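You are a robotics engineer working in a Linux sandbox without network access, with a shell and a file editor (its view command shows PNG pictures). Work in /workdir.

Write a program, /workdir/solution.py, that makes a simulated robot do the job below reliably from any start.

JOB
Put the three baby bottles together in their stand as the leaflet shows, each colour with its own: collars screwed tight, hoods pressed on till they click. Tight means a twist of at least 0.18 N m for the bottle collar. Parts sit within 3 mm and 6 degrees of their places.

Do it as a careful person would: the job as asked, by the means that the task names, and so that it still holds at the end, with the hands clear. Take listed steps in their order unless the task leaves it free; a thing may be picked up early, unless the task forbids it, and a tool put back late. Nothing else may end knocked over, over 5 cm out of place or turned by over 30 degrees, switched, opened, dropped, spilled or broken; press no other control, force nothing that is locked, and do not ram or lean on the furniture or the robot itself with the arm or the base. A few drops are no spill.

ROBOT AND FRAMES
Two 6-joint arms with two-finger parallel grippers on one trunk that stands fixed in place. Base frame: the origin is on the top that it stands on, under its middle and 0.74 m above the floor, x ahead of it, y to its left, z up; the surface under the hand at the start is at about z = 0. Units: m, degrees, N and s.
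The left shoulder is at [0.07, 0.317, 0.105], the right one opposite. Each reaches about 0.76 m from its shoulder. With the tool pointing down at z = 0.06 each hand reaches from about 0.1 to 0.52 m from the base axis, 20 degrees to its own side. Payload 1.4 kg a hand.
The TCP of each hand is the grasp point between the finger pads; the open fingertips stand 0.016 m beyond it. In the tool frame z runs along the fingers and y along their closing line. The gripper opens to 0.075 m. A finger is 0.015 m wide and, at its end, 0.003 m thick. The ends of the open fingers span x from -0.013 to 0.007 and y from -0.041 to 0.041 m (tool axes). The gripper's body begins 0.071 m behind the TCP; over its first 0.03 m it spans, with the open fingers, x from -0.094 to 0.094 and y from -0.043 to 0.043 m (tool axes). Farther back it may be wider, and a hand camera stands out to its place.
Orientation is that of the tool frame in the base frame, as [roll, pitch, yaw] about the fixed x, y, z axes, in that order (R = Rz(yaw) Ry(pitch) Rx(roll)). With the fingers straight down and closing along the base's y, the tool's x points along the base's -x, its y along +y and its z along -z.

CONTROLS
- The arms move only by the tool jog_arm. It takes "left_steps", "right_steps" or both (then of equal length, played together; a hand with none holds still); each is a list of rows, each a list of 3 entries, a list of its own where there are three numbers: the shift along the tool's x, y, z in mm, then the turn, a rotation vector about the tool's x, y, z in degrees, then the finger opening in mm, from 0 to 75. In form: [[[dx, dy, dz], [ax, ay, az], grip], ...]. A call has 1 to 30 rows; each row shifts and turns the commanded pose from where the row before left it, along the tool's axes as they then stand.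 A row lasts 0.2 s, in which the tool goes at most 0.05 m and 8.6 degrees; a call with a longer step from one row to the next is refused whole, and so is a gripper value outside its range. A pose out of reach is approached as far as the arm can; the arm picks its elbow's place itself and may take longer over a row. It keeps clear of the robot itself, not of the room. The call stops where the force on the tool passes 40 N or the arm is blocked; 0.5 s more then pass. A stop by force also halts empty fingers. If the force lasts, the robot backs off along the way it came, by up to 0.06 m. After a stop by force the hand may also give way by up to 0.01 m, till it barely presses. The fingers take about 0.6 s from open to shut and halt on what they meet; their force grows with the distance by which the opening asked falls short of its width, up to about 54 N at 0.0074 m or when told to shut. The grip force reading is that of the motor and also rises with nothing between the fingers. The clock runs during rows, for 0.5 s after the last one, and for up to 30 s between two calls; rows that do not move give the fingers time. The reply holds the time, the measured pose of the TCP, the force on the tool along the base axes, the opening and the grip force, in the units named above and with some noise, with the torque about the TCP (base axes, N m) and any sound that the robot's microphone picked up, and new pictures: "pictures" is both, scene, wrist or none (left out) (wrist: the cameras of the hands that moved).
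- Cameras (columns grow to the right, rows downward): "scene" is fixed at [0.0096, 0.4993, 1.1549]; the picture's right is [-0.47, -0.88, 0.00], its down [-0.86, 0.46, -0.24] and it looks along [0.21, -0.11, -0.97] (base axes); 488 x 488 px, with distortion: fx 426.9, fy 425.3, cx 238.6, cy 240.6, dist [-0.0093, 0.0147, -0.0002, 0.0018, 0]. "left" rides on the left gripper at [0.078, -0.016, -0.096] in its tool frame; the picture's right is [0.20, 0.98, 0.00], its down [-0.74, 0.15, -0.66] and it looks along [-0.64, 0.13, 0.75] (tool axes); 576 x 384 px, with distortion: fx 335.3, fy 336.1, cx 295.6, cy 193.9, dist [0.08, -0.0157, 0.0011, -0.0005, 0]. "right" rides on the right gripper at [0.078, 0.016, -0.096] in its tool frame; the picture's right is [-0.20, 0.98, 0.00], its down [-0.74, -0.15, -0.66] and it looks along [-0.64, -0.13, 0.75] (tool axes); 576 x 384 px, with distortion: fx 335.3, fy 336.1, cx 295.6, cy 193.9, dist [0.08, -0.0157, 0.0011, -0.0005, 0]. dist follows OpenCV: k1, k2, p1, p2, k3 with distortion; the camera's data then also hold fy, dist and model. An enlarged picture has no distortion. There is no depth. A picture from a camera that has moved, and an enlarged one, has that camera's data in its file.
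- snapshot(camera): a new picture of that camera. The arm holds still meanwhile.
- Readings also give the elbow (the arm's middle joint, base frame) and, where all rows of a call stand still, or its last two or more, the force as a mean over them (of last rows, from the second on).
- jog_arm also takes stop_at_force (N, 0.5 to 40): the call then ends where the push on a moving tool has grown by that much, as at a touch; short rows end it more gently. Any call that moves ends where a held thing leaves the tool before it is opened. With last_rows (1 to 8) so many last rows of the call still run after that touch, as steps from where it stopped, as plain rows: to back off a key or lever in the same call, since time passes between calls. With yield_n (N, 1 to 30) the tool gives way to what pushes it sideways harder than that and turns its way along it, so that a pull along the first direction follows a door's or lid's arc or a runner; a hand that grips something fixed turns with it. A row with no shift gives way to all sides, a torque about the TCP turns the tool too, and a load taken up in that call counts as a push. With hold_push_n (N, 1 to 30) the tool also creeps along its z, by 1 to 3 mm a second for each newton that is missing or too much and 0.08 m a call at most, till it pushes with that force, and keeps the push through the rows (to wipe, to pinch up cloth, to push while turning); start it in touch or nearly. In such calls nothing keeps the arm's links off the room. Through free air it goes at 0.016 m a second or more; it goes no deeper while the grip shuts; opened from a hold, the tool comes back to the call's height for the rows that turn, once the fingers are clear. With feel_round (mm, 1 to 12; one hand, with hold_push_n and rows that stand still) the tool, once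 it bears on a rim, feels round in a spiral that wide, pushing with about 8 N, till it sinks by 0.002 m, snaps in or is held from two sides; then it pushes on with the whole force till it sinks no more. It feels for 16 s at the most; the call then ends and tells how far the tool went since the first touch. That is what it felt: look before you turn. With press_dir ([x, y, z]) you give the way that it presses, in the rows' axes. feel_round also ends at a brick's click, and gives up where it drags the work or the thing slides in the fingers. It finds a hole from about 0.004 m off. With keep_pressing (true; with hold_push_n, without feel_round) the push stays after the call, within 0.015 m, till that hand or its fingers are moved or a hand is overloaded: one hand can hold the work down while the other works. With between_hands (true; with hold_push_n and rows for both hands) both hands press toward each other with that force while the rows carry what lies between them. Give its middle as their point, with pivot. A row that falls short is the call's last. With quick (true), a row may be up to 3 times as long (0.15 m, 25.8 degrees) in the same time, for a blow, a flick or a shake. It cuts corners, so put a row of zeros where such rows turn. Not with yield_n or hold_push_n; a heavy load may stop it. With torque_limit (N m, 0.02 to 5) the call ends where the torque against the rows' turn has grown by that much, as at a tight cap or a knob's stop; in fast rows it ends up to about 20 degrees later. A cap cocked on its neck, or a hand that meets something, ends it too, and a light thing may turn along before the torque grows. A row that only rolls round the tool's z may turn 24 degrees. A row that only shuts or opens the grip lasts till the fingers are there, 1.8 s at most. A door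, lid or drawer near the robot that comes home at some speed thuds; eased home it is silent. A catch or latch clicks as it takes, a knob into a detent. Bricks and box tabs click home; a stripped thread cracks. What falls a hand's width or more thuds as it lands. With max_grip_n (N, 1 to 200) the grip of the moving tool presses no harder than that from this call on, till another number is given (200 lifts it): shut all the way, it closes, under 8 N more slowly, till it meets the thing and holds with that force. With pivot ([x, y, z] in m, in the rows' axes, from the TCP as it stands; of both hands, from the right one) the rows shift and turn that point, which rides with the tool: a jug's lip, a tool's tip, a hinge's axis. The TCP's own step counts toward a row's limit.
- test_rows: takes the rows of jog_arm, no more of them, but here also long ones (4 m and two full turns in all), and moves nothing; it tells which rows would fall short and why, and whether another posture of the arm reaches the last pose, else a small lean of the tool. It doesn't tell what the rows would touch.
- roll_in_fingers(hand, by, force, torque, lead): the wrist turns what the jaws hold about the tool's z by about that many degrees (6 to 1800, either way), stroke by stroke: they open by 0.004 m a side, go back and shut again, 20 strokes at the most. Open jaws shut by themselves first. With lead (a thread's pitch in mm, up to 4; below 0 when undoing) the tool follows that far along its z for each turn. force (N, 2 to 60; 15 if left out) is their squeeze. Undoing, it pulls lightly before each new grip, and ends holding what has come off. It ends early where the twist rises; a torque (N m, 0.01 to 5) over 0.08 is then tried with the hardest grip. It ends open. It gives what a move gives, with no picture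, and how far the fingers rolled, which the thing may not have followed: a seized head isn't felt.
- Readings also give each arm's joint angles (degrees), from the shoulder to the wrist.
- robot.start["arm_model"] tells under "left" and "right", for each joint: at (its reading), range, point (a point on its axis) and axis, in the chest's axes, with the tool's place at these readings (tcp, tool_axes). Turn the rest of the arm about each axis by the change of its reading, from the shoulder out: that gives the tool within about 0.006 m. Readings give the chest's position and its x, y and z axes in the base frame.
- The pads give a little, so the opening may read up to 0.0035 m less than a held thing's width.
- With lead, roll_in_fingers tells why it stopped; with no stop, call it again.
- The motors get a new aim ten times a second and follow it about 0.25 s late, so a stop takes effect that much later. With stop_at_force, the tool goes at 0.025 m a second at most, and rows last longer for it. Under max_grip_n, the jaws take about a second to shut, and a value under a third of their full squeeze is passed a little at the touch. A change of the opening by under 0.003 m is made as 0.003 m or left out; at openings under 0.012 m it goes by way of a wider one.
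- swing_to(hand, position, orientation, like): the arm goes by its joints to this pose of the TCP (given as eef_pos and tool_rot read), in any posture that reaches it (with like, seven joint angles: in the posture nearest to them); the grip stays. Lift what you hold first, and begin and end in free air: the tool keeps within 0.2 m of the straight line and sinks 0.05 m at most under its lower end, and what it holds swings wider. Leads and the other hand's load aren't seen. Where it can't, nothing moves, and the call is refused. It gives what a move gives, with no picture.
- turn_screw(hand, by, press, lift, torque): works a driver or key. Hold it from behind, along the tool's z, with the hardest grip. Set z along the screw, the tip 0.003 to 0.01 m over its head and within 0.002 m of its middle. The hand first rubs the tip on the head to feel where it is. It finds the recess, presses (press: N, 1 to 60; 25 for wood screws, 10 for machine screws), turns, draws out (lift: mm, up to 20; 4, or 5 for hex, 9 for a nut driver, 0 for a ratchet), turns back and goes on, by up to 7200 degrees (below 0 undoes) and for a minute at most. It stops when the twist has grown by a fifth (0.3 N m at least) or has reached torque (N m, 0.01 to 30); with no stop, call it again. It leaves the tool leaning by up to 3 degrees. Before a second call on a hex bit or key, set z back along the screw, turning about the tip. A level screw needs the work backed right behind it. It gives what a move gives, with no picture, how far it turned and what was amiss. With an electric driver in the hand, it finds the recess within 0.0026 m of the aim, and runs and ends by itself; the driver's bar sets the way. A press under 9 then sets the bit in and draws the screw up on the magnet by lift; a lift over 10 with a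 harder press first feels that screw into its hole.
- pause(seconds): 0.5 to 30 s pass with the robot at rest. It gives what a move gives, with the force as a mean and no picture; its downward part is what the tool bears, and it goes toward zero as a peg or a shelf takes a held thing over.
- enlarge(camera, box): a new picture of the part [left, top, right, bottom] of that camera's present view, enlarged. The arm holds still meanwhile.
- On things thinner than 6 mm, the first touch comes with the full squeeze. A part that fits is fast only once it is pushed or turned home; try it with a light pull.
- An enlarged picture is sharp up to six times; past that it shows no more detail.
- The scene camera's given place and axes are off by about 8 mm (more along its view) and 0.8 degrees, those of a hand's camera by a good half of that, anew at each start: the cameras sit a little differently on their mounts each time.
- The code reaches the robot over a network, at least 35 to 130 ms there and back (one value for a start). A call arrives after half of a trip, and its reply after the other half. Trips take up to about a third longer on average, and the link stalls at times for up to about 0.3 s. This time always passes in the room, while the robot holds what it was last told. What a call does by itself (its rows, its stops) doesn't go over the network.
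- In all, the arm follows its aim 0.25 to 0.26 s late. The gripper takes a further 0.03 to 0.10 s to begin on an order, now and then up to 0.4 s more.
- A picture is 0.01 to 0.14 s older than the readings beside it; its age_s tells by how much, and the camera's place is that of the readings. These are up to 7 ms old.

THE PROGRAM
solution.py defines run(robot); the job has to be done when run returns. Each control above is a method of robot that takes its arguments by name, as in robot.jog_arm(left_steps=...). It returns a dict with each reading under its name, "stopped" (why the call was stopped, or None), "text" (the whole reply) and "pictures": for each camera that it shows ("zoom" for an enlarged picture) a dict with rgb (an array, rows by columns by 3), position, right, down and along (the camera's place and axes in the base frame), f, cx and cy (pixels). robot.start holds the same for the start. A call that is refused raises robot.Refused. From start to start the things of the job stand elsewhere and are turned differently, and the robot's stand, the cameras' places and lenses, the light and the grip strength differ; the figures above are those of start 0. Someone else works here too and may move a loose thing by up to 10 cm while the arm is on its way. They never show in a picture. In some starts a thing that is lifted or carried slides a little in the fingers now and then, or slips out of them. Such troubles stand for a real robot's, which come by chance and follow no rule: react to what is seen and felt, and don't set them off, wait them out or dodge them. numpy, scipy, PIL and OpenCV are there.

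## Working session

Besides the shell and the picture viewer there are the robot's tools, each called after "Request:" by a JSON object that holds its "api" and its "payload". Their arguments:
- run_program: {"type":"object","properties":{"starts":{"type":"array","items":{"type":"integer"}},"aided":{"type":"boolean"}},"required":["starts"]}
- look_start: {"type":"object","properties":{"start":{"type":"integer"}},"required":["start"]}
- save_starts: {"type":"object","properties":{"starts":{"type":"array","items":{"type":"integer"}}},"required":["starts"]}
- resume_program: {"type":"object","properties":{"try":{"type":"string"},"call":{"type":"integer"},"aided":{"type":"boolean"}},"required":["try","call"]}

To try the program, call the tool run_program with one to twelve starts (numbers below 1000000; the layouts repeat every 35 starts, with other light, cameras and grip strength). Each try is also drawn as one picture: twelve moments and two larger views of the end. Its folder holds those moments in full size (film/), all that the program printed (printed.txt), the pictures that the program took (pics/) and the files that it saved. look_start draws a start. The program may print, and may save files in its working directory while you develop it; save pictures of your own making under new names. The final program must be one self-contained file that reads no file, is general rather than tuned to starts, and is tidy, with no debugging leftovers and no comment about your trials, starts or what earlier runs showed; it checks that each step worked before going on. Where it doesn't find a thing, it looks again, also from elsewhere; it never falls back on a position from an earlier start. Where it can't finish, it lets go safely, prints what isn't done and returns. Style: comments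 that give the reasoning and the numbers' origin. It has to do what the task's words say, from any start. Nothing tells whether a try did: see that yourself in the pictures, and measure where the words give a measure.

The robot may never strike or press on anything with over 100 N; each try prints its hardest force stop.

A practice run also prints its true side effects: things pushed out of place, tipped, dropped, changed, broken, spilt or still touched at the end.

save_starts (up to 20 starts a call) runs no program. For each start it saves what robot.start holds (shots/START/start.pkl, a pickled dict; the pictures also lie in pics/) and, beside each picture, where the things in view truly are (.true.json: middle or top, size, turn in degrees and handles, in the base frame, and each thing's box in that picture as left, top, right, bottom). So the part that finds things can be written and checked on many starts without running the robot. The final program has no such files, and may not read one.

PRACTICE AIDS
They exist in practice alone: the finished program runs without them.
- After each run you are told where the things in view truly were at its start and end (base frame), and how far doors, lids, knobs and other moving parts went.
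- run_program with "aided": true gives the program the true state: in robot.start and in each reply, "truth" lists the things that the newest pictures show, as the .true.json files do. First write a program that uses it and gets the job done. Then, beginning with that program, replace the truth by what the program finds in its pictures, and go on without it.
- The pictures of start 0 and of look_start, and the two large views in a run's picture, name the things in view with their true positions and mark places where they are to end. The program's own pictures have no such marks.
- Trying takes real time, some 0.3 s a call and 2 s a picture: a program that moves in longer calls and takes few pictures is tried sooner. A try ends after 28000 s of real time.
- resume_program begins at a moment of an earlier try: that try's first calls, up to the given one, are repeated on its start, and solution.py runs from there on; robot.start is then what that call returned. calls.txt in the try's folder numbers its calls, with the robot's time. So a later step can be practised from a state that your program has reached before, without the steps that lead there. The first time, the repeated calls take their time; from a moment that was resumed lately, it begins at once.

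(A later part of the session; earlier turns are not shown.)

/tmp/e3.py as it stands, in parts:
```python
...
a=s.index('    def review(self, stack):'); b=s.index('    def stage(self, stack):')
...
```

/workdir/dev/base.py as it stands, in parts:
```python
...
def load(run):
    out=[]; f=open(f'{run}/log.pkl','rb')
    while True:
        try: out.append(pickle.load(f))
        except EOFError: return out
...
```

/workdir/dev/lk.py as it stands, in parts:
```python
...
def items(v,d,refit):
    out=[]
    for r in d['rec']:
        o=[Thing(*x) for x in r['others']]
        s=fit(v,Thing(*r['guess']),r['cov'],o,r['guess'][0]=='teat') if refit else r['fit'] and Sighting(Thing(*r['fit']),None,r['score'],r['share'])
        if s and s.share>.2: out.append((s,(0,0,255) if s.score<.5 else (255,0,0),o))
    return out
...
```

```bash
cd /workdir; cat src/45_arm.py src/47_hold.py; grep -n -i "force" runs/066_start3023/calls.txt | grep -v "stop_at_force" | head
```

```text
# ------------------------------------------------------------------------------ driving an arm

# Measured on the joints: their stiffness (N m/rad), how far friction makes each trail its aim
# (a little under the mean, so as never to overdo it), and the most that it is off in free air.
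STIFFNESS = np.array([350, 350, 350, 20, 12, 10])
FRICTION = rad([.03, .13, .1, .42, .36, .44])
SLOP = rad([.7, .8, 1, 1.4, 1, 1.1])


class Arm:
    """One arm. Poses and postures are the true ones, that is the readings put right by `faults`."""

    def __init__(self, robot, side):
        self.robot, self.side = robot, side
        self.faults = np.zeros(len(FAULT_SPREAD))
        self.faults[PLAY] = USUAL_PLAY
        self.slack = np.zeros(6)                    # which flank of its play each joint rests on
        self.drag = np.zeros(6)                     # which way its motor pulls against friction
        self.grip, self.heard, self.halt, self.wood = OPEN, "", None, None
        self.load, self.gripped = None, None        # the held part, and its pose when it was gripped
        self.goal, self.shunned = None, []          # the posture that it works at, and those that led to trouble
        self.barred = []                            # postures at which its guard or a collision has stopped it
        self.read(robot.start)
        self.aim = self.motors.copy()               # the posture that the motors were last given
        p, R = forward(BASE[side], self.motors)
        place, axes = camera_pose(robot.start["pictures"][side])
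        self.mount = R.T @ (place - p), R.T @ axes

    def read(self, reply):
        self.reply = reply
        self.heard += str(reply.get("heard") or "")
        j = self.reading("joint angles")
        self.motors = rad([j[0], j[1], j[3], j[4], j[5] - 90, j[6]])
        if self.side == "left":
            self.motors *= [-1, 1, 1, 1, -1, -1]
        # The pose is given more finely than the joint angles are.
        fine = inverse(BASE[self.side], self.reading("eef_pos"),
                       Rotation.from_euler("xyz", rad(self.reading("tool_rot"))).as_matrix())
        if abs(fine - self.motors).max() < .003:
            self.motors = fine
        self.opening = float(self.reading("opening"))

    def reading(self, name):
        return np.array(self.reply[f"{self.side}_{name}"])

    def posture(self):
        return self.motors + joint_error(self.motors, self.slack, self.faults)

    def foot(self, faults=None):
        return BASE[self.side] + (self.faults if faults is None else faults)[..., FOOT]

    def pose(self):
        return forward(self.foot(), self.posture())

    def camera(self, faults=None):
        """The camera's true place and axes on the tool."""
        faults = self.faults if faults is None else faults
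        return self.mount[0] + faults[..., MOUNT_SHIFT], turn(faults[..., MOUNT_TURN]) @ self.mount[1]

    def snapshot(self):
        return View(self, self.robot.snapshot(camera=self.side)["pictures"][self.side])

    def motors_for(self, q):
        return q - joint_error(q - self.faults[OFFSET], 0, self.faults)

    def leeway(self, q):
        """How far (rad) each posture of a stack is from the ends of the joints; -1 if there is none."""
        m = q - self.faults[OFFSET]
        room = np.minimum(m - LOWEST[self.side], HIGHEST[self.side] - m)
        room[..., 2] = np.minimum(room[..., 2], m[..., 2] - FOREARM_BEND - rad(12))     # arm stretched
        return np.nan_to_num(room.min(-1), nan=-1)

    def bars(self, q):
        """Which postures of a stack are near one at which it has been stopped."""
        return (norm(q[..., None, :] - np.reshape(self.barred, (-1, 6)), axis=-1) < .3).any(-1)

    def balls(self):
        return hand_balls(self.side, max(self.opening, self.grip), self.load)

    def play(self, aims, rest=2, **options):
        """Send the motors through these postures; True if nothing stopped them."""
        way, before = [self.aim], self.motors
        for aim in aims:
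            if np.isnan(aim).any():
                raise Trouble(f"the {self.side} arm does not reach")
            way += list(steps_between(way[-1], aim, .048, rad(8.3)))
        way = np.array(way + rest * way[-1:])
        p, R = forward(0, way)
        back = R[:-1].swapaxes(1, 2)
        rows = [[shift.tolist(), angle.tolist(), 1000 * self.grip] for shift, angle in
                zip(1000 * apply(back, np.diff(p, axis=0)), deg(turn_of(back @ R[1:])))]
        for first in range(0, len(rows), 30):
            try:
                self.read(self.robot.jog_arm(**{f"{self.side}_steps": rows[first:first + 30]}, **options))
            except self.robot.Refused as refusal:
                self.aim = way[first]
                raise Trouble(f"the robot refused a move: {refusal}")
            self.halt = self.reply["stopped"] or "out of reach" * ("out of reach" in self.reply["text"])
            if self.halt:
                break
        if "row's line" in self.halt:               # after a touch the aim stays on the way, else it is the posture
            way = np.linspace(way[:-1], way[1:], 16, axis=1).reshape(-1, 6)
            way = way[:1 + norm(forward(0, way)[0] - forward(0, self.motors)[0], axis=1).argmin()]
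        elif self.halt:
            way = self.motors[None]
        for step in np.diff(way, axis=0):
            self.drag = np.clip(self.drag + step / FRICTION, -1, 1)
        self.aim, self.drag = way[-1], self.drag * (len(way) > 1)
        # A joint rests on the flank that its last sizeable move pushed it to.
        way = np.array([before, *way[1:]])
        for j in range(6):
            far = np.nonzero(abs(way[:, j] - self.motors[j]) > SLOP[j])[0]
            moved = self.motors[j] - way[far[-1] if len(far) else 0, j]
            self.slack[j] = np.clip(self.slack[j] - moved / rad(.12), -1, 1)
        return not self.halt

    def expect(self, through):
        if not through:
            raise Trouble(f"the {self.side} arm was {self.halt}")

    def follow(self, corners):
        """Go through true postures in free air, each joint straight from one to the next."""
        aims = [self.aim]
        for q in corners:
            aims += list(steps_between(aims[-1], self.motors_for(q), .046, rad(8)))
        # Half steps at both ends keep the start and the stop soft.
        if len(aims) > 3:
            aims = [aims[0], .6 * aims[0] + .4 * aims[1], *aims[1:-1], .3 * aims[-2] + .7 * aims[-1], aims[-1]]
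        self.expect(self.play(aims[1:]))
        self.rebase()

    def rebase(self):
        """Rows are steps from an aim that no reading tells, and a stop blurs it. In free air it leads
        the motors by about their friction, so the idea of it is drawn that way."""
        self.aim = self.aim - .6 * (self.aim - self.motors - FRICTION * self.drag)

    def slide(self, p, R, step=.015, **options):
        """Move straight to a pose, `step` in each row; True if nothing stopped it."""
        now, (p0, R0) = self.posture(), self.pose()
        w = turn_of(R @ R0.T)
        t = np.linspace(0, 1, int(max(norm(p - p0) / step, norm(w) / min(6 * step, .12))) + 2)[1:, None]
        q = inverse(self.foot(), p0 + t * (p - p0), turn(t * w) @ R0)
        if self.leeway(q).min() < -.02:
            raise Trouble(f"the {self.side} arm does not reach")
        # The motors' lag behind their aim is carried along, or the tool would swerve by as much,
        # and a joint that turns back first has to cross its friction and its play.
        lag, sense = self.aim - self.motors_for(now), np.sign(np.diff(q, axis=0, prepend=now[None]))
        crossing = FRICTION * (sense - self.drag) + self.faults[PLAY] * (sense + self.slack)
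        lag = lag + t * (np.clip(lag, -SLOP, SLOP) - lag) + crossing * ramp(abs(q - now), rad(.03), rad(.15))
        return self.play(self.motors_for(q) + lag, **options)

    def settle(self, p, R, within=.0009, tries=4):
        """Slide to a pose again and again, till the readings say that the tool is there. Every move
        lands some 0.4 mm off at random, so the height, which matters least, is judged mildly."""
        for _ in range(tries):
            now, R_now = self.pose()
            if norm((now - p) * [1, 1, .4]) < within and norm(turn_of(R_now.T @ R)) < 20 * within:
                break
            self.expect(self.slide(p, R, .012, rest=1))

    def yielding(self, q, point, force):
        """How far the joints give in these postures while a point on the tool pushes down. Aiming
        beyond by just that makes the push upright; a deeper aim alone would push along the hand."""
        p, R = forward(self.foot(), q)
        return -force * jacobian(self.foot(), q, p + R @ point)[..., 2] / STIFFNESS

    def set_grip(self, opening, force=200):
        """The jaws may begin late and overshoot on rubber, so this waits till they stand still."""
        self.grip = opening
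        self.play([], max_grip_n=force)
        for _ in range(3):
            before = self.opening
            if opening > .02 and abs(before - opening) < .002:
                break
            self.play([], rest=1)
            if abs(before - self.opening) < .0005:
                break


# ------------------------------------------------------------------------------ ways to hold a part
# A grip is the part's pose in tool axes. The jaws close across its axis, which passes between the
# pads at `height` and is leant against the tool by some angle: at 0 the tool comes straight from
# above, at positive leans its camera hangs low beside the part and sees it from the side.

Handling = namedtuple("Handling", "heights lowest force leans best seat clear entry drop")
# heights: where it may be gripped (m), best first. Gripped below `lowest`, it can't be put in its seat.
# force: of the grip (N), gentle on rubber and thin plastic.
# leans, best: the leans (degrees) at which the part is put in its seat, and the one preferred.
# seat: its foot's height over the ring's or bottle's. Over that seat: the height at which it clears
# what stands there, at which it enters its close fit, and at which it is let go (below 0: pushed).
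# The fingertips stand up to 9 mm below a vent's flange, so it is let go before they meet the
# bottle's mouth, and its cone guides it in.
HANDLING = {"bottle": Handling((.068, .045, .016), .038, 20, (10, 60), 18, .001, .036, .022, -.002),
            "vent": Handling((.075, .036, .012), .06, 15, (-70, 70), 35, .0405, .078, .014, .01),
            "teat": Handling((.031,), 0, 12, (10, 50), 25, .1195, .018, .004, 0),
            "collar": Handling((.0135, .005), 0, 30, (10, 45), 25, .1045, .059, .0175, -.002),
            "hood": Handling((.028, .038, .007), .018, 20, (10, 50), 25, .118, .046, .007, -.003)}
PADS = np.array([-.002, 0, .007])                   # the middle of the fingers' flat ends
TIPS = np.array([.005, 0, .016])                    # their leading edge
SPARE, SNUG = .017, .009                            # the jaws open this much wider than the part; in a nook, this
LIFT = .05                                          # parts are neared and lifted over this height
AZIMUTHS = rad(np.arange(0, 360, 10))
FEASIBLE = .15                                      # see `ease`: 1.5 degrees of joint, 2 mm of space


def grip_on(part, lean, height=None, pads=PADS):
    axis = about(1, rad(lean)) @ -UP
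    return Thing(part.kind, part.colour, pads - (height or HANDLING[part.kind].heights[0]) * axis, axis)


def lean_of(grip):
    return deg(np.arctan2(-grip.axis[0], -grip.axis[2]))


def height_of(grip):
    return (PADS - grip.place) @ grip.axis


def width_of(grip):
    bulk = BULK[grip.kind]
    return 2 * next((r for r, _, top in bulk if 1000 * height_of(grip) < top), bulk[-1][0]) / 1000


def fits_hand(grip):
    """Whether the part keeps clear of the palm, and of the fingers where it is wider than at the pads."""
    balls = hand_balls("left", width_of(grip))
    return Room([grip]).gap(balls[:, :3], balls[:, 3]) > -.0015


def lowest_finger(R, opening):
    """How far the fingers reach below the TCP."""
    balls = FINGER_BALLS + [0, opening / 2, 0, 0]
    return (balls[:, 3] + abs(R[..., 2, 1:2]) * balls[:, 1] - R[..., 2, ::2] @ balls[:, :3:2].T).max(-1)


def tool_for(grip, place, axis, R):
    """The tool's pose, turned as little from R as may be, that has the gripped part at this pose."""
    R = swing(R @ grip.axis, axis) @ R
    return place - R @ grip.place, R


def upward(R):
    """The nearest way to straight up that leaves a part midway between open jaws."""
    return unit(UP - R[..., 1] * R[..., 2:, 1])


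def ease(arm, room, grip, places, axes, rise, opening=None):
    """How easily the hand has this grip on a part at these poses, and `rise` above them, for each
    turn round the part's axis: 1 with 10 degrees of each joint and 15 mm of space to spare, 0 with
    none. Returns that and the tool's axes."""
    R = frame(axes)[:, None] @ about(2, AZIMUTHS) @ swing(grip.axis, UP)
    p = places[:, None] - R @ grip.place
    postures = [inverse(arm.foot(), p + lift * upward(R), R) for lift in (0, rise)]
    score = np.minimum(*map(arm.leeway, postures)) / rad(10)
    score = np.minimum(score, (.6 - abs(R[..., 2, 1])) / .15)       # jaws within 35 degrees of level
    opening = width_of(grip) + SPARE if opening is None else opening
    shut = hand_balls(arm.side, width_of(grip))[:2 * len(FINGER_BALLS)]      # nothing else may come between
    # Where the fingers would reach below the part they can grip it up to 5 mm higher.
    bottoms = np.array([[Thing(grip.kind, None, *pose).lowest()[2]] for pose in zip(places, axes)])
    score = np.minimum(score, (p[..., 2] - lowest_finger(R, opening) - bottoms + .006) / .006)
    hand = hand_balls(arm.side, opening)
    for q, balls in zip(postures, (np.r_[hand, shut], hand)):
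        possible = score > FEASIBLE
        if possible.any():
            gaps = room.gap_at(arm.foot(), q[possible], balls)
            score[possible] = np.minimum(score[possible], gaps / .015)
    for q in arm.shunned:
        halved = np.minimum(score, (np.minimum(score, 1) + FEASIBLE) / 2)
        score = np.where(norm(postures[1] - q, axis=-1) < .4, halved, score)
    score = np.where(arm.bars(np.array(postures)).any(0), 0, score)
    # Among easy ones, the roomier is taken, with level jaws, a straight wrist and an elbow not quite folded.
    elbow, wrist = np.nan_to_num(postures[0][..., 2]), np.nan_to_num(postures[0][..., 4])
    folded = ramp(elbow, rad(130), rad(150))
    liking = .05 * np.minimum(score, 2) - .3 * abs(R[..., 2, 1]) - .1 * abs(wrist) - .2 * folded
    return np.clip(score, 0, 1) * (1 + liking), R


def lookouts(arm):
    """Postures, drawn at random, in which the camera looks down past raised fingers."""
    q = CHANCE.uniform(rad([-110, -35, 50, 25, -55, -110]), rad([110, 55, 135, 82, 55, 110]), (60000, 6))
    p, R = forward(arm.foot(), q)
    eye, looking = p + R @ arm.mount[0], R @ arm.mount[1][:, 2]
    return q[(looking[:, 2] < -.45) & (p[:, 2] > .16) & (eye[:, 2] > .19) & (eye[:, 2] < .38)][:2500]
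```

```bash
cd /workdir; grep -n "trouble" runs/066_start3023/trace.txt | cut -c1-220; grep -v "  look" runs/066_start3023/trace.txt | awk -F'[][ ]' '$2>=325 && $2<=470' | cut -c1-220; cat dev/base.py; head -5 runs/066_start3023/calls.txt; ls runs/066_start3023
```

```text
166:[335 607s] trouble: the right arm was out of reach
179:[368 657s] trouble: the right arm was stopped in row 7 (right hand): the held thing left the tool; the commanded pose is now the measured one
221:[451 791s] trouble: the left arm was dropped on purpose
230:[470 824s] trouble: the left arm was dropped on purpose
249:[511 896s] trouble: the left arm was dropped on purpose
363:[758 1296s] trouble: the left arm was stopped in row 6 (left hand): the held thing left the tool; the commanded pose is now the measured one
[334 602s] put blue vent lean 53 open 0.0352 q [80. 41. 63. 24. -1. -1.]
[335 607s] trouble: the right arm was out of reach
[336 608s] back_out [0.18 0.29 0.22]
[347 619s] back_out [0.2  0.29 0.26]
[347 619s] set_down blue vent
[352 630s] let_go off [0. 0. 0.] F [-0.9  0.5  2.1] 
[357 638s] grip blue vent [ 0.21 -0.39  0.01] axis [ 0.91 -0.37  0.21] right lean 60 h 75 q [-29.  11. 122.  65.   2.  -6.] 0.2s
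[367 654s] put blue vent lean 59 open 0.0352 q [ 77.  36.  75.  10. -11.  -7.]
[368 657s] trouble: the right arm was stopped in row 7 (right hand): the held thing left the tool; the commanded pose is now the measured one
[386 695s] grip blue vent [ 0.21 -0.36  0.02] axis [ 0.97 -0.13  0.22] right lean 60 h 75 q [-23.  10. 123.  67.  -4. -19.] 0.2s
[395 706s] put blue vent lean 60 open 0.0357 q [ 73.  41.  65.  20. -31. -20.]
[405 718s] let_go off [-0.85 -1.29  9.16] F [0.8 4.9 0.1] 
[412 733s] sits True [ 0.6  -0.3  -1.12] tilt 0.9
[412 733s] blue vent placed
[414 737s] grip beige teat [0.34 0.52 0.02] axis [0. 0. 1.] left lean 25 h 31 q [ 38.   9. 115.  31.   0.   0.] 0.2s
[425 750s] put beige teat lean 24 open 0.01 q [ -8. -27. 117.  65.   1.   1.]
[432 757s] let_go off [ 2.25 -0.01  1.63] F [-1.1  1.3  6.4] 
[435 761s] sits True [-0.59  0.7   1.32] tilt 0.8
[435 761s] beige teat placed
[437 767s] grip beige teat [0.26 0.46 0.01] axis [-0.01 -0.26  0.97] left lean 25 h 31 q [ 35.  -7. 130.  51.  13.  98.] 0.1s
[449 786s] put beige teat lean 24 open 0.01 q [-13.  -8. 104.  59.   0.   4.]
[449 786s] DROP beige teat row 2 of 14
[451 791s] trouble: the left arm was dropped on purpose
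[457 804s] grip beige teat [0.01 0.53 0.01] axis [-0.    0.01  1.  ] left lean 35 h 31 q [ 85.  -5. 131.  55. -35. -92.] 0.1s
[468 819s] put beige teat lean 37 open 0.0097 q [-18. -53. 128.  76. -24. -39.]
[468 819s] DROP beige teat row 9 of 24
[470 824s] trouble: the left arm was dropped on purpose
import numpy as np, pickle, time, cv2
from scipy.spatial.transform import Rotation as Rot
rad=np.radians; deg=np.degrees
L1,L2,BEND,D4,R0,Z0=.264,.25226,rad(13.76),.074,.02,.105
TCP=np.array([.044,0,.1663])
BASE={'left':np.array([.06,.3,0]),'right':np.array([.06,-.3,0])}
LO={'right':rad([-148,-88,2,-88,-88,-118]),'left':rad([-173,-88,2,-88,-88,-118])}
HI={'right':rad([173,118,175,88,88,118]),'left':rad([148,118,175,88,88,118])}
def canon(side,j):
    q=np.array([j[0],j[1],j[3],j[4],j[5]-90,j[6]],float)
    if side=='left': q*= [-1,1,1,1,-1,-1]
    return rad(q)
def rx(a): c,s=np.cos(a),np.sin(a); return np.array([[1,0,0],[0,c,-s],[0,s,c]])
def ry(a): c,s=np.cos(a),np.sin(a); return np.array([[c,0,s],[0,1,0],[-s,0,c]])
def rz(a): c,s=np.cos(a),np.sin(a); return np.array([[c,-s,0],[s,c,0],[0,0,1]])
def fk(side,q):
    a=q[1];b=q[1]+q[2]-BEND;th=q[1]+q[2]+q[3]
    r=R0+L1*np.sin(a)+L2*np.sin(b)+D4*np.sin(th); z=Z0+L1*np.cos(a)+L2*np.cos(b)+D4*np.cos(th)
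    R=rz(q[0])@ry(th)@rx(q[4])@rz(q[5])
    return BASE[side]+[r*np.cos(q[0]),r*np.sin(q[0]),z]+R@TCP,R
def ik(side,p,R):
    W=p-R@TCP-BASE[side]; f=np.arctan2(W[1],W[0]); M=rz(-f)@R
    q5=-np.arcsin(np.clip(M[1,2],-1,1)); th=np.arctan2(M[0,2],M[2,2])%(2*np.pi); q6=np.arctan2(M[1,0],M[1,1])
    r=np.hypot(W[0],W[1])-R0-D4*np.sin(th); z=W[2]-Z0-D4*np.cos(th)
    c=(r*r+z*z-L1*L1-L2*L2)/(2*L1*L2)
    if abs(c)>1: return None
    e=np.arccos(c); q2=np.arctan2(r,z)-np.arctan2(L2*np.sin(e),L1+L2*c)
    q=np.array([f,q2,e+BEND,th-q2-e-BEND,q5,q6])
    if (q<LO[side]).any() or (q>HI[side]).any(): return None
    return q
def tool(az,tilt,roll=0):
    "tool leaning outward along azimuth az by tilt from straight down (deg)"
    return rz(rad(az))@ry(np.pi-rad(tilt))@rz(rad(roll))
def rv(R): return Rot.from_matrix(R).as_rotvec()
def ex(v): return Rot.from_rotvec(v).as_matrix()
class Log:
    def __init__(s,robot): s.robot=robot; s.start=robot.start; s.Refused=robot.Refused; s.n=0; s.f=open('log.pkl','wb'); s.put('start',{},robot.start); s.last=dict(robot.start)
    def put(s,name,k,r):
        d={a:b for a,b in r.items() if a!='pictures'}
        d['pictures']={c:{a:(b if a!='rgb' else cv2.imencode('.png',b)[1]) for a,b in p.items()} for c,p in (r.get('pictures') or {}).items()}
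        pickle.dump((s.n,name,k,d),s.f); s.f.flush()
    def __getattr__(s,name):
        def f(**k):
            s.n+=1; r=getattr(s.robot,name)(**k); s.put(name,k,r); s.last.update(r); return r
        return f
def load(run):
    out=[]; f=open(f'{run}/log.pkl','rb')
    while True:
        try: out.append(pickle.load(f))
        except EOFError: return out
class Arm:
    def __init__(s,robot,side): s.r=robot; s.side=side; s.grip=75; s.sync()
    def pose(s): return np.array(s.r.last[s.side+'_eef_pos']),Rot.from_euler('xyz',s.r.last[s.side+'_tool_rot'],degrees=True).as_matrix()
    def q(s): return canon(s.side,s.r.last[s.side+'_joint angles'])
    def sync(s): s.p,s.R=s.pose()
    def play(s,poses,still=0,**k):
        rows=[]
        for p,R in poses:
            rows.append([(1000*s.R.T@(p-s.p)).tolist(),deg(rv(s.R.T@R)).tolist(),s.grip]); s.p,s.R=p,R
        rows+=[[[0,0,0],[0,0,0],s.grip]]*still
        for i in range(0,len(rows),30):
            r=s.r.jog_arm(**{s.side+'_steps':rows[i:i+30]},**k)
            if r['stopped']: print('STOP',r['stopped']); s.sync(); break
        return r
    def line(s,p,R=None,step=.03,ang=7,**k):
        R=s.R if R is None else R; p=np.array(p,float); w=rv(s.R.T@R)
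        n=int(max(np.linalg.norm(p-s.p)/step,deg(np.linalg.norm(w))/ang))+1
        return s.play([(s.p+(p-s.p)*t,s.R@ex(w*t)) for t in np.arange(1,n+1)/n],**k)
    def joints(s,q,**k):
        q0=ik(s.side,s.p,s.R)
        if q0 is None: q0=s.q()
        n=1
        while True:
            P=[fk(s.side,q0+(q-q0)*t) for t in np.arange(n+1)/n]
            if all(np.linalg.norm(a[0]-b[0])<.04 and deg(np.linalg.norm(rv(a[1].T@b[1])))<7.5 for a,b in zip(P,P[1:])): break
            n+=1
        return s.play(P[1:],**k)
    def err(s):
        p,R=s.pose(); return (1000*(p-s.p)).round(1),deg(rv(R@s.R.T)).round(2)
CAM={'left':(np.array([.078,-.016,-.096]),np.array([[0.203, 0.979, 0.0], [-0.738, 0.153, -0.657], [-0.644, 0.133, 0.754]]).T),
     'right':(np.array([.078,.016,-.096]),np.array([[-0.203, 0.979, 0.0], [-0.738, -0.153, -0.657], [-0.644, -0.133, 0.754]]).T)}
def proj(pic,X):
    v=(np.atleast_2d(X)-pic['position'])@np.array([pic['right'],pic['down'],pic['along']]).T
    x=v[:,:2]/v[:,2:]
    if 'dist' in pic:
        r2=(x*x).sum(1,keepdims=True); x=x*(1+pic['dist'][0]*r2+pic['dist'][1]*r2*r2)
    return x*pic['f']+[pic['cx'],pic['cy']]

def getpic(d,c=None):
    p=dict(d['pictures'][c] if c else list(d['pictures'].values())[0]); p['rgb']=cv2.imdecode(p['rgb'],1); return p
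1 1.9 s jog_arm
2 5.3 s jog_arm
3 7.0 s jog_arm
4 10.4 s jog_arm
5 14.2 s jog_arm
S.py
calls.txt
film
film.png
log.pkl
looks.pkl
pics
plays.pkl
printed.txt
routes.pkl
solution.py
table.pkl
trace.txt
```

```bash
cd /workdir; python3 - <<'E'
import sys; sys.path.insert(0,'dev')
from base import *
L=load('runs/066_start3023')
for n,name,k,d in L:
    if name=='jog_arm' and (d.get('stopped') or 'reach' in d['text'] or 333<=n<=337):
        side=[x for x in k if x.endswith('_steps')][0][:-6]
        print(n,side,len(k[side+'_steps']),{a:b for a,b in k.items() if not a.endswith('steps')},'|',d.get('stopped'),'|',d[side+'_eef_pos'],d[side+'_ft_force'],d[side+'_joint angles'])
        if n in(335,368): print(d['text'][:1500])
E
```

```text
140 left 9 {'stop_at_force': 8} | stopped in row 9 (left hand): the force on the tool changed by as much as was asked; the commanded pose now lies on the row's line, as far along as the tool got | [0.2595, 0.2786, 0.078] [-0.8, 0.1, 0.1] [4.2, -18.5, 0.0, 129.7, 59.7, 75.3, -55.5]
184 left 10 {'stop_at_force': 8} | stopped in row 10 (left hand): the force on the tool changed by as much as was asked; the commanded pose now lies on the row's line, as far along as the tool got | [0.1781, 0.305, 0.0782] [-1.1, 0.4, 2.9] [-3.7, -33.1, 0.0, 137.5, 70.2, 99.1, 41.8]
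285 left 6 {'stop_at_force': 6} | stopped in row 6 (left hand): the force on the tool changed by as much as was asked; the commanded pose now lies on the row's line, as far along as the tool got | [0.2209, 0.1785, 0.0246] [0.2, 0.2, 1.9] [39.8, 5.1, 0.0, 124.4, 56.6, 92.1, -4.6]
333 right 7 {} | None | [0.2137, 0.1842, 0.1018] [-0.3, 1.1, -1.0] [60.6, 42.6, 0.0, 59.2, 68.8, 67.1, 106.0]
335 right 22 {} | None | [0.1654, 0.3013, 0.2333] [-0.3, 2.5, 0.9] [79.4, 45.5, 0.0, 32.0, 46.0, 88.9, 4.3]
time_s: 607.0
left_eef_pos: [0.1023, 0.4691, 0.2027]
left_tool_rot: [179.1, 18.7, -103.6]
left_ft_force: [-0.4, 0.2, -0.7]
left_ft_torque: [0.01, -0.04, 0.06]
left_opening: 0.075
left_gripper_force: 0.0
left_joint angles: [-75.0, -25.1, 0.0, 105.4, 81.1, 91.4, 1.4]
left_elbow: [0.0357, 0.2111, 0.344]
right_eef_pos: [0.1654, 0.3013, 0.2333]
right_tool_rot: [172.4, 56.2, -108.4]
right_ft_force: [-0.3, 2.5, 0.9]
right_ft_torque: [-0.02, 0.03, 0.02]
right_opening: 0.0352
right_gripper_force: 10.4
right_joint angles: [79.4, 45.5, 0.0, 32.0, 46.0, 88.9, 4.3]
right_elbow: [0.098, -0.095, 0.2901]
right hand out of reach, approached as far as the arm can: row 19 (row 19: the arm would meet the other arm; short by 0.005 m and 2.0 degrees)
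right joints allow a turn about the tool's z of: [40.0, 0.0]
chest position: [0.0, -0.0, 0.1049]
chest axes: [[1.0, 0.0, 0.0], [0.0, 1.0, 0.0], [0.0, 0.0, 1.0]]
336 right 3 {} | None | [0.1664, 0.3021, 0.2339] [0.3, 2.3, 1.2] [79.4, 45.4, 0.0, 32.0, 45.6, 89.0, 3.8]
337 right 3 {} | None | [0.167, 0.3047, 0.2419] [-0.4, -3.7, -1.7] [79.4, 48.2, 0.0, 25.5, 48.8, 89.0, 3.6]
338 right 3 {} | None | [0.1665, 0.3033, 0.2355] [0.1, -0.3, -0.4] [79.5, 48.2, 0.0, 26.1, 49.2, 89.1, 3.3]
339 right 7 {} | None | [0.1669, 0.3035, 0.2366] [-0.1, -1.4, -2.0] [79.5, 48.2, 0.0, 25.9, 49.2, 89.1, 3.3]
342 right 4 {} | None | [0.1738, 0.2933, 0.2545] [-0.1, -0.3, -0.7] [79.7, 35.4, 0.0, 49.0, 33.0, 90.5, -6.4]
344 right 3 {} | None | [0.1756, 0.2961, 0.2709] [1.2, 5.5, 2.9] [80.3, 33.0, 0.0, 52.7, 27.4, 92.1, -9.5]
345 right 4 {} | None | [0.1761, 0.296, 0.2709] [1.8, 5.3, 3.4] [80.3, 33.0, 0.0, 52.7, 27.4, 92.4, -9.5]
346 right 4 {} | None | [0.1761, 0.2959, 0.271] [0.8, 5.6, 1.5] [80.3, 33.0, 0.0, 52.7, 27.4, 92.4, -9.5]
351 right 6 {'stop_at_force': 6} | stopped in row 6 (right hand): the force on the tool changed by as much as was asked; the commanded pose now lies on the row's line, as far along as the tool got | [0.2208, -0.3997, 0.019] [-0.2, -0.8, 2.3] [-28.5, 18.3, 0.0, 116.5, 67.1, 92.4, -5.3]
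368 right 27 {} | stopped in row 7 (right hand): the held thing left the tool; the commanded pose is now the measured one | [0.4009, -0.2723, 0.1163] [-0.7, -0.1, 0.0] [4.4, 14.3, 0.0, 89.5, 64.7, 88.3, -5.1]
time_s: 656.8
left_eef_pos: [0.1024, 0.4689, 0.2028]
left_tool_rot: [179.1, 18.7, -103.6]
left_ft_force: [-0.1, -1.0, 0.5]
left_ft_torque: [0.0, -0.02, 0.02]
left_opening: 0.075
left_gripper_force: 0.0
left_joint angles: [-75.0, -25.2, 0.0, 105.4, 81.1, 91.4, 1.4]
left_elbow: [0.0357, 0.2111, 0.344]
right_eef_pos: [0.4009, -0.2723, 0.1163]
right_tool_rot: [179.3, 11.6, -170.4]
right_ft_force: [-0.7, -0.1, 0.0]
right_ft_torque: [0.0, 0.0, -0.02]
right_opening: 0.0125
right_gripper_force: 0.1
right_joint angles: [4.4, 14.3, 0.0, 89.5, 64.7, 88.3, -5.1]
right_elbow: [0.145, -0.2931, 0.3611]
right joints allow a turn about the tool's z of: [130.0, -110.0]
chest position: [0.0, -0.0, 0.1049]
chest axes: [[1.0, 0.0, 0.0], [0.0, 1.0, 0.0], [0.0, 0.0, 1.0]]
stopped in row 7 (right hand): the held thing left the tool; the commanded pose is now the measured one
422 left 1 {} | stopped in row 1 (left hand): the held thing left the tool; the commanded pose is now the measured one | [0.3378, 0.5166, 0.0408] [-0.6, 0.9, 0.4] [-37.6, 8.5, 0.0, 115.6, 32.1, 91.1, 1.2]
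444 left 2 {'max_grip_n': 12} | stopped in row 1 (left hand): the force on the tool passed its limit at 40 N (the readings are from after the stop); the commanded pose is now the measured one | [0.2578, 0.4516, 0.0382] [-0.9, 0.5, 1.3] [-34.8, -7.2, 0.0, 130.5, 52.1, 79.2, -96.5]
445 left 1 {} | stopped in row 1 (left hand): the held thing left the tool; the commanded pose is now the measured one | [0.2587, 0.4521, 0.0385] [-0.4, 0.4, -1.2] [-34.8, -7.1, 0.0, 130.4, 52.1, 79.1, -96.6]
463 left 2 {'max_grip_n': 12} | stopped in row 2 (left hand): the force on the tool passed its limit at 40 N (the readings are from after the stop); the commanded pose is now the measured one | [0.0129, 0.5279, 0.0403] [-0.4, -1.0, -1.6] [-85.0, -6.0, 0.0, 131.8, 55.5, 127.5, 92.9]
464 left 1 {} | stopped in row 1 (left hand): the held thing left the tool; the commanded pose is now the measured one | [0.0127, 0.528, 0.0405] [-1.9, -2.1, 0.6] [-85.1, -5.9, 0.0, 131.7, 55.6, 127.5, 93.0]
465 left 1 {} | stopped in row 1 (left hand): the held thing left the tool; the commanded pose is now the measured one | [0.0127, 0.5281, 0.0406] [-0.7, -0.5, 0.0] [-85.0, -5.9, 0.0, 131.7, 55.6, 127.6, 93.0]
576 left 2 {'max_grip_n': 12} | stopped in row 2 (left hand): the held thing left the tool; the commanded pose is now the measured one | [0.2388, 0.7449, 0.0179] [0.0, 0.6, 2.8] [-68.0, 54.6, 0.0, 48.2, 69.4, 95.5, 20.5]
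597 left 2 {'max_grip_n': 12} | stopped in row 2 (left hand): the held thing left the tool; the commanded pose is now the measured one | [0.3724, 0.3717, 0.0151] [1.1, -0.6, 1.1] [-15.3, 23.3, 0.0, 101.8, 55.0, 92.6, 28.4]
617 left 2 {'max_grip_n': 12} | stopped in row 2 (left hand): the held thing left the tool; the commanded pose is now the measured one | [0.3729, 0.3718, 0.015] [0.9, -0.1, 3.1] [-16.2, 25.9, 0.0, 98.5, 58.6, 91.2, 29.9]
656 left 2 {'max_grip_n': 12} | stopped in row 2 (left hand): the held thing left the tool; the commanded pose is now the measured one | [0.3727, 0.3718, 0.0152] [1.8, 0.9, 1.2] [-16.4, 26.1, 0.0, 98.3, 59.0, 90.9, 29.6]
696 left 1 {} | stopped in row 1 (left hand): the held thing left the tool; the commanded pose is now the measured one | [0.3748, 0.3708, 0.0152] [0.3, 0.3, 1.0] [-15.8, 26.2, 0.0, 98.0, 58.7, 91.3, 29.4]
758 left 6 {} | stopped in row 6 (left hand): the held thing left the tool; the commanded pose is now the measured one | [0.3735, 0.3701, 0.0308] [-0.3, 0.9, 0.6] [-17.1, 24.4, 0.0, 97.1, 60.9, 88.4, 27.3]
775 left 1 {} | stopped in row 1 (left hand): the held thing left the tool; the commanded pose is now the measured one | [0.3805, 0.3585, 0.0158] [-1.5, -0.7, 1.4] [-8.4, 25.4, 0.0, 98.7, 56.1, 91.4, -8.9]
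795 left 1 {} | stopped in row 1 (left hand): the held thing left the tool; the commanded pose is now the measured one | [0.3647, 0.3753, 0.0171] [-0.7, 0.0, 2.4] [-24.0, 33.6, 0.0, 91.2, 70.2, 80.8, 41.3]
816 left 1 {} | stopped in row 1 (left hand): the held thing left the tool; the commanded pose is now the measured one | [0.1538, 0.7576, 0.0364] [-0.2, -1.1, 4.2] [-78.2, 32.9, 0.0, 83.0, 40.3, 89.3, -4.5]
```

```bash
cd /workdir; ls dev; grep -l "relays\|choose_grip" dev/*.py; grep -c "set_down" runs/0[3-6]*/trace.txt 2>/dev/null | sort -t: -k2 -n | tail -12
```

```text
S.py
__pycache__
aims.py
audit.py
base.py
cache.py
cl.py
disc.py
ed.py
ends.py
err.py
exp
fing.py
foll.py
hello.py
hits.py
hits2.py
kin0.py
lk.py
mk.py
mont.py
moved.py
msgs.py
offline.py
ov.py
peek.py
phantom.py
plan.py
plan2.py
plan3.py
plan4.py
pp.sh
prof.py
reach.py
rel.py
rel.sh
replay.py
seated.py
sees.py
seq.py
stiff.py
stops.py
sv.py
t.py
t2.py
t_best.py
t_best2.py
t_knob.py
t_patch.py
t_ring.py
t_row.py
t_tint.py
t_wide.py
t_yellow.py
t_yellow2.py
tb.py
tb.sh
tb_make.py
tb_show.py
teat_make.py
teat_show.py
teat_test.py
teats.py
tr.sh
truths.py
tx.py
vis0.py
wrap.py
xp.py
dev/S.py
dev/plan2.py
dev/plan3.py
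dev/plan4.py
dev/wrap.py
runs/030_start144/trace.txt:21
runs/034_start48/trace.txt:21
runs/040_start48/trace.txt:21
runs/041_start12/trace.txt:21
runs/066_start3005/trace.txt:22
runs/050_start63/trace.txt:23
runs/041_start17/trace.txt:24
runs/060_start2069/trace.txt:24
runs/060_start65/trace.txt:24
runs/061_start64/trace.txt:29
runs/066_start3023/trace.txt:53
runs/066_start3032/trace.txt:54
```

```bash
cd /workdir; cat dev/plan4.py; for s in 3032 3005; do echo == $s; grep "grip\|nudge\|trouble\|placed" runs/066_start$s/trace.txt | sed -n '/grip beige/,$p' | cut -c1-170; done
```

```text
"parts that have fallen against the stand: is there a grip or a push?"
import sys; sys.path.insert(0,'/workdir/dev')
from plan2 import *
from multiprocessing import Pool
def skin(t):
    o=np.array(COVER[t.kind])/1000; o=np.concatenate([np.linspace(a,b,int(norm(b-a)/.003)+2) for a,b in zip(o,o[1:])]); a=np.linspace(0,6.28,24)
    P=np.concatenate([np.c_[r*np.cos(a),r*np.sin(a),h+0*a] for r,h in o]); return t.place+P@frame(t.axis).T
def case(s,kind,seed):
    rng=np.random.default_rng([s,seed,PARTS.index(kind)]); j=job_of(s); fill(j,kind); ts=[t for t in j.world.things if t.kind==kind and not t.seated]
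    if len(ts)<3: return None
    i=rng.integers(3); t=ts[i]; stack=j.stacks[COLOURS[i]]; t.colour=t.colour if kind in('vent','teat') else COLOURS[i]
    for k in range(3):
        if k!=i and rng.random()<.5:
            o=ts[k]; st=j.stacks[COLOURS[k]]; o.place,o.axis,o.seated=seat_of(st,kind),UP,True; st.append(o)
    rings=np.array([st[0].place for st in j.stacks.values()]); u=unit(rings[2]-rings[0]); v=np.cross(UP,u)
    fixed=Room([o for o in j.world.things if o.seated],[],[],(9,0,0),-9,0); loose=Room([o for o in j.world.things if not o.seated and o is not t]+[stack[0]],[],[],(9,0,0),-9,0)
    tilt=rng.choice({'bottle':[90],'vent':[78],'teat':[113,113,0],'collar':[0,180,90],'hood':[0,180,90,90]}[kind])
    for _ in range(3000):
        t.axis=about(2,rng.uniform(0,6.3))@about(1,rad(tilt))@UP; t.place=0*UP; t.place=stack[0].place*[1,1,0]+np.r_[rng.uniform(-.08,.08,2),0]-t.at(HALF[kind])*[1,1,0]
        P=skin(t); on=(abs((P-rings[1])@u)<.135)&(abs((P-rings[1])@v)<.045); dz=(BOARD*on-P[:,2]).max(); t.place[2]+=dz; P[:,2]+=dz
        if 0<fixed.gap(P,0)<.006 and loose.gap(P,0)>0: return j,t,stack,tilt,(t.at(HALF[kind])-rings[1])@np.c_[u,v]
    return None
def one(a):
    c=case(*a)
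    if not c: return a,None
    j,t,stack,tilt,at=c; out=[]; t0=time.process_time()
    for i in range(4):
        try: g=j.choose_grip(t,stack)
        except Trouble: g=None
        if g: out.append(f'{"snug" if g[3]<.01 else "grip"}{g[0].side[0]}{lean_of(g[1]):.0f}h{1000*height_of(g[1]):.0f}'); break
        for k in range(3):
            try: arm,R,a0,a1=j.choose_push(t)[:4]; break
            except Trouble: arm=None
        if not arm: out.append('NONE'); break
        out.append('drag' if abs(norm(a1-a0)-.05)<1e-6 else 'push'); t.place=t.place+.035*unit((a1-a0)*[1,1,0])
    else: out.append('LOOP')
    return a,(int(tilt),at.round(3),out,round(time.process_time()-t0))
if __name__=='__main__':
    kinds=sys.argv[2].split(',') if sys.argv[2:] else PARTS
    with Pool(2) as P: O=P.map(one,[(s,k,0) for s in range(35) for k in kinds],1)
    pickle.dump(O,open(f'/tmp/plan4_{sys.argv[1]}.pkl','wb'))
    for k in kinds:
        R=[(a,r) for a,r in O if a[1]==k and r]; print(k,len(R),dict(Counter(' '.join(x[:4] for x in r[2]) for a,r in R)),'cpu',max(r[3] for a,r in R))
        print('    ',*[f'{a[0]}:{r[0]}{r[1]}' for a,r in R if r[2][-1] in('NONE','LOOP')])
== 3032
[282 486s] grip beige teat [0.25 0.54 0.02] axis [ 0.02 -0.    1.  ] left lean 25 h 31 q [ 52.  -4. 128.  31.   1.   4.] 0.1s
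[293 502s] trouble: the left arm was dropped on purpose
[297 507s] grip beige teat [0.43 0.57 0.02] axis [ 0.01 -0.    1.  ] left lean 25 h 31 q [37. 30. 87. 39.  1.  3.] 0.1s
[309 524s] trouble: the left arm was dropped on purpose
[313 529s] grip beige teat [0.33 0.62 0.02] axis [0.02 0.27 0.96] left lean 25 h 31 q [ 52.  35.  78.  57.  -2. -24.] 0.1s
[327 551s] trouble: the left arm was dropped on purpose
[337 570s] grip beige teat [0.45 0.55 0.02] axis [0.02 0.   1.  ] left lean 25 h 31 q [33. 30. 87. 40. -1. -1.] 0.1s
[357 602s] beige teat placed
[361 611s] grip beige teat [0.41 0.43 0.02] axis [ 0.02 -0.01  1.  ] left lean 25 h 31 q [ 20.  12. 112.  32.   2.   5.] 0.1s
[381 641s] beige teat placed
[389 662s] grip beige teat [0.25 0.53 0.02] axis [ 0.02 -0.01  1.  ] left lean 25 h 31 q [ 50.  -4. 128.  31.  -1.   0.] 0.1s
[397 673s] trouble: the left arm was stopped in row 5 (left hand): the held thing left the tool; the commanded pose is now the measured one
[405 688s] nudge beige teat [0.28 0.52 0.02] axis [ 0.71 -0.59 -0.38] left from [0.29 0.48 0.04] to [0.27 0.53 0.04] z [ 0.3   0.29 -0.91] 0.3s
[417 718s] grip beige teat [0.28 0.55 0.02] axis [ 0.45 -0.78 -0.44] left lean 115 h 31 q [ 38.  14. 114.  52.  -1.  98.] 0.7s
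[427 736s] trouble: the left arm was stopped in row 1 (left hand): the held thing left the tool; the commanded pose is now the measured one
[439 755s] grip beige teat [0.39 0.09 0.01] axis [ 0.86 -0.34 -0.39] left lean 110 h 31 q [-31.  46.  67.  69.   0.  -9.] 0.6s
[460 784s] grip beige teat [0.39 0.09 0.01] axis [ 0.85  0.34 -0.41] left lean 115 h 31 q [-26.  38.  81.  60.  -1. -48.] 0.6s
[482 815s] grip beige teat [0.39 0.09 0.01] axis [ 0.92  0.01 -0.39] left lean 110 h 31 q [-28.  45.  70.  68.   1. -28.] 0.7s
[501 841s] grip beige teat [0.39 0.09 0.01] axis [ 0.92 -0.   -0.39] left lean 110 h 31 q [-28.  44.  71.  68.   1. -27.] 0.6s
[519 866s] grip beige teat [0.39 0.09 0.01] axis [ 0.92 -0.01 -0.38] left lean 110 h 31 q [-28.  44.  71.  67.   1. -27.] 0.6s
[539 895s] grip beige teat [0.39 0.09 0.01] axis [ 0.91  0.01 -0.41] left lean 115 h 31 q [-28.  41.  75.  63.  -0. -29.] 0.7s
[557 921s] grip beige teat [0.39 0.09 0.01] axis [ 0.91 -0.03 -0.41] left lean 115 h 31 q [-29.  41.  77.  62.  -0. -27.] 0.7s
[577 950s] grip beige teat [0.39 0.09 0.01] axis [ 0.92  0.03 -0.39] left lean 110 h 31 q [-28.  44.  70.  68.   1. -29.] 0.7s
[597 978s] grip beige teat [0.39 0.09 0.01] axis [ 0.9   0.01 -0.43] left lean 115 h 31 q [-28.  42.  74.  64.   0. -29.] 0.7s
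[617 1004s] grip beige teat [0.39 0.09 0.01] axis [ 0.92 -0.   -0.39] left lean 110 h 31 q [-28.  45.  70.  68.   1. -28.] 0.7s
[635 1029s] grip beige teat [0.39 0.09 0.01] axis [ 0.9   0.   -0.43] left lean 115 h 31 q [-28.  42.  75.  64.   0. -28.] 0.7s
[653 1055s] grip beige teat [0.39 0.09 0.01] axis [ 0.92 -0.   -0.38] left lean 110 h 31 q [-28.  44.  71.  67.   1. -28.] 0.8s
[664 1071s] trouble: the grip on the beige teat failed at 13 mm
[669 1078s] grip beige teat [0.39 0.09 0.01] axis [ 0.92 -0.   -0.39] left lean 120 h 31 q [-30.  35.  85.  54.  -4. -29.] 0.7s
[689 1109s] grip beige teat [0.39 0.09 0.01] axis [ 0.84 -0.35 -0.42] left lean 120 h 31 q [-32.  38.  81.  57.  -1.  -9.] 0.7s
[710 1139s] grip beige teat [0.39 0.09 0.01] axis [ 0.86  0.34 -0.38] left lean 115 h 31 q [-27.  36.  83.  59.  -2. -48.] 0.6s
[728 1165s] grip beige teat [0.39 0.09 0.01] axis [ 0.85  0.34 -0.4 ] left lean 115 h 31 q [-26.  37.  82.  60.  -1. -48.] 0.6s
[738 1181s] trouble: the left arm was stopped in row 5 (left hand): the held thing left the tool; the commanded pose is now the measured one
[748 1195s] grip beige teat [0.39 0.09 0.01] axis [ 0.63  0.68 -0.37] left lean 95 h 31 q [-18.  41.  80.  66.  15. -64.] 1.0s
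[770 1232s] grip beige teat [0.16 0.65 0.01] axis [0.03 0.01 1.  ] left lean 25 h 31 q [ 75.  10. 115.  30.  -0.   3.] 0.1s
[793 1260s] beige teat placed
== 3005
[309 538s] grip beige teat [0.42 0.37 0.02] axis [0.02 0.01 1.  ] left lean 25 h 31 q [ 10.   9. 115.  32.  -1.  -2.] 0.1s
[321 554s] trouble: the left arm was dropped on purpose
[325 560s] grip beige teat [0.51 0.35 0.01] axis [ 0.01 -0.33  0.94] left lean 35 h 31 q [ 6. 37. 74. 64. 15. 84.] 0.1s
[340 581s] trouble: the left arm was dropped on purpose
[344 587s] grip beige teat [0.47 0.32 0.01] axis [ 0.8  -0.46 -0.4 ] left lean 110 h 31 q [-3. 49. 62. 72. -2. 27.] 0.5s
[355 604s] trouble: the left arm was dropped on purpose
[361 618s] grip beige teat [0.08 0.45 0.01] axis [0.02 0.01 1.  ] left lean -20 h 31 q [ 88.   6. 126.  68.   1.  -5.] 3.9s
[369 637s] trouble: the left arm was stopped in row 5 (left hand): the held thing left the tool; the commanded pose is now the measured one
[380 655s] grip beige teat [0.48 0.39 0.02] axis [ 0.61  0.69 -0.38] left lean 115 h 31 q [ 15.  47.  63.  68.  -1. -34.] 0.5s
[405 700s] grip beige teat [0.27 0.08 0.02] axis [-0.93 -0.09 -0.34] left lean 95 h 31 q [-67.   4. 132.  40. -14. 108.] 1.9s
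[415 720s] trouble: the left arm was stopped in row 5 (left hand): the held thing left the tool; the commanded pose is now the measured one
[422 738s] nudge beige teat [0.56 0.36 0.01] axis [-0.3   0.88 -0.36] left from [0.6  0.42 0.03] to [0.53 0.35 0.03] z [ 0.47  0.05 -0.88] 0.3s
[434 772s] grip beige teat [0.54 0.34 0.01] axis [ 0.15  0.92 -0.37] left lean 120 h 31 q [  8.  51.  57.  69.  -8. -73.] 0.5s
[460 820s] nudge beige teat [0.27 0.09 0.02] axis [-0.87 -0.35 -0.35] left from [0.27 0.13 0.03] to [0.27 0.07 0.03] z [ 0.64 -0.27 -0.72] 0.7s
[470 856s] grip beige teat [0.22 0.1  0.01] axis [ 0.66 -0.6  -0.45] left lean 120 h 31 q [-52.  13. 117.  47.  -0.  -9.] 0.8s
[480 875s] trouble: the grip on the beige teat failed at 19 mm
[487 888s] grip beige teat [0.27 0.05 0.02] axis [-0.73  0.57 -0.36] right lean -80 h 31 q [ 70.  40.  78.  73.  29. 111.] 0.8s
[514 946s] grip beige teat [ 0.19 -0.06  0.01] axis [0.01 0.   1.  ] left lean 25 h 31 q [-71.  15. 109.  31.  -2.  -6.] 0.2s
[537 986s] beige teat placed
[541 998s] grip beige teat [0.22 0.1  0.02] axis [ 0.67 -0.59 -0.45] left lean 95 h 31 q [-50.  35.  93.  73.   3.  -8.] 1.0s
[563 1045s] grip beige teat [0.38 0.65 0.01] axis [0.03 0.01 1.  ] left lean 25 h 31 q [47. 31. 86. 39.  0.  2.] 0.1s
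[583 1078s] beige teat placed
[611 1146s] grip beige teat [0.08 0.45 0.01] axis [0.01 0.02 1.  ] left lean 25 h 31 q [  71.  -21.  142.   68.  -24. -109.] 0.1s
[635 1178s] beige teat placed
```

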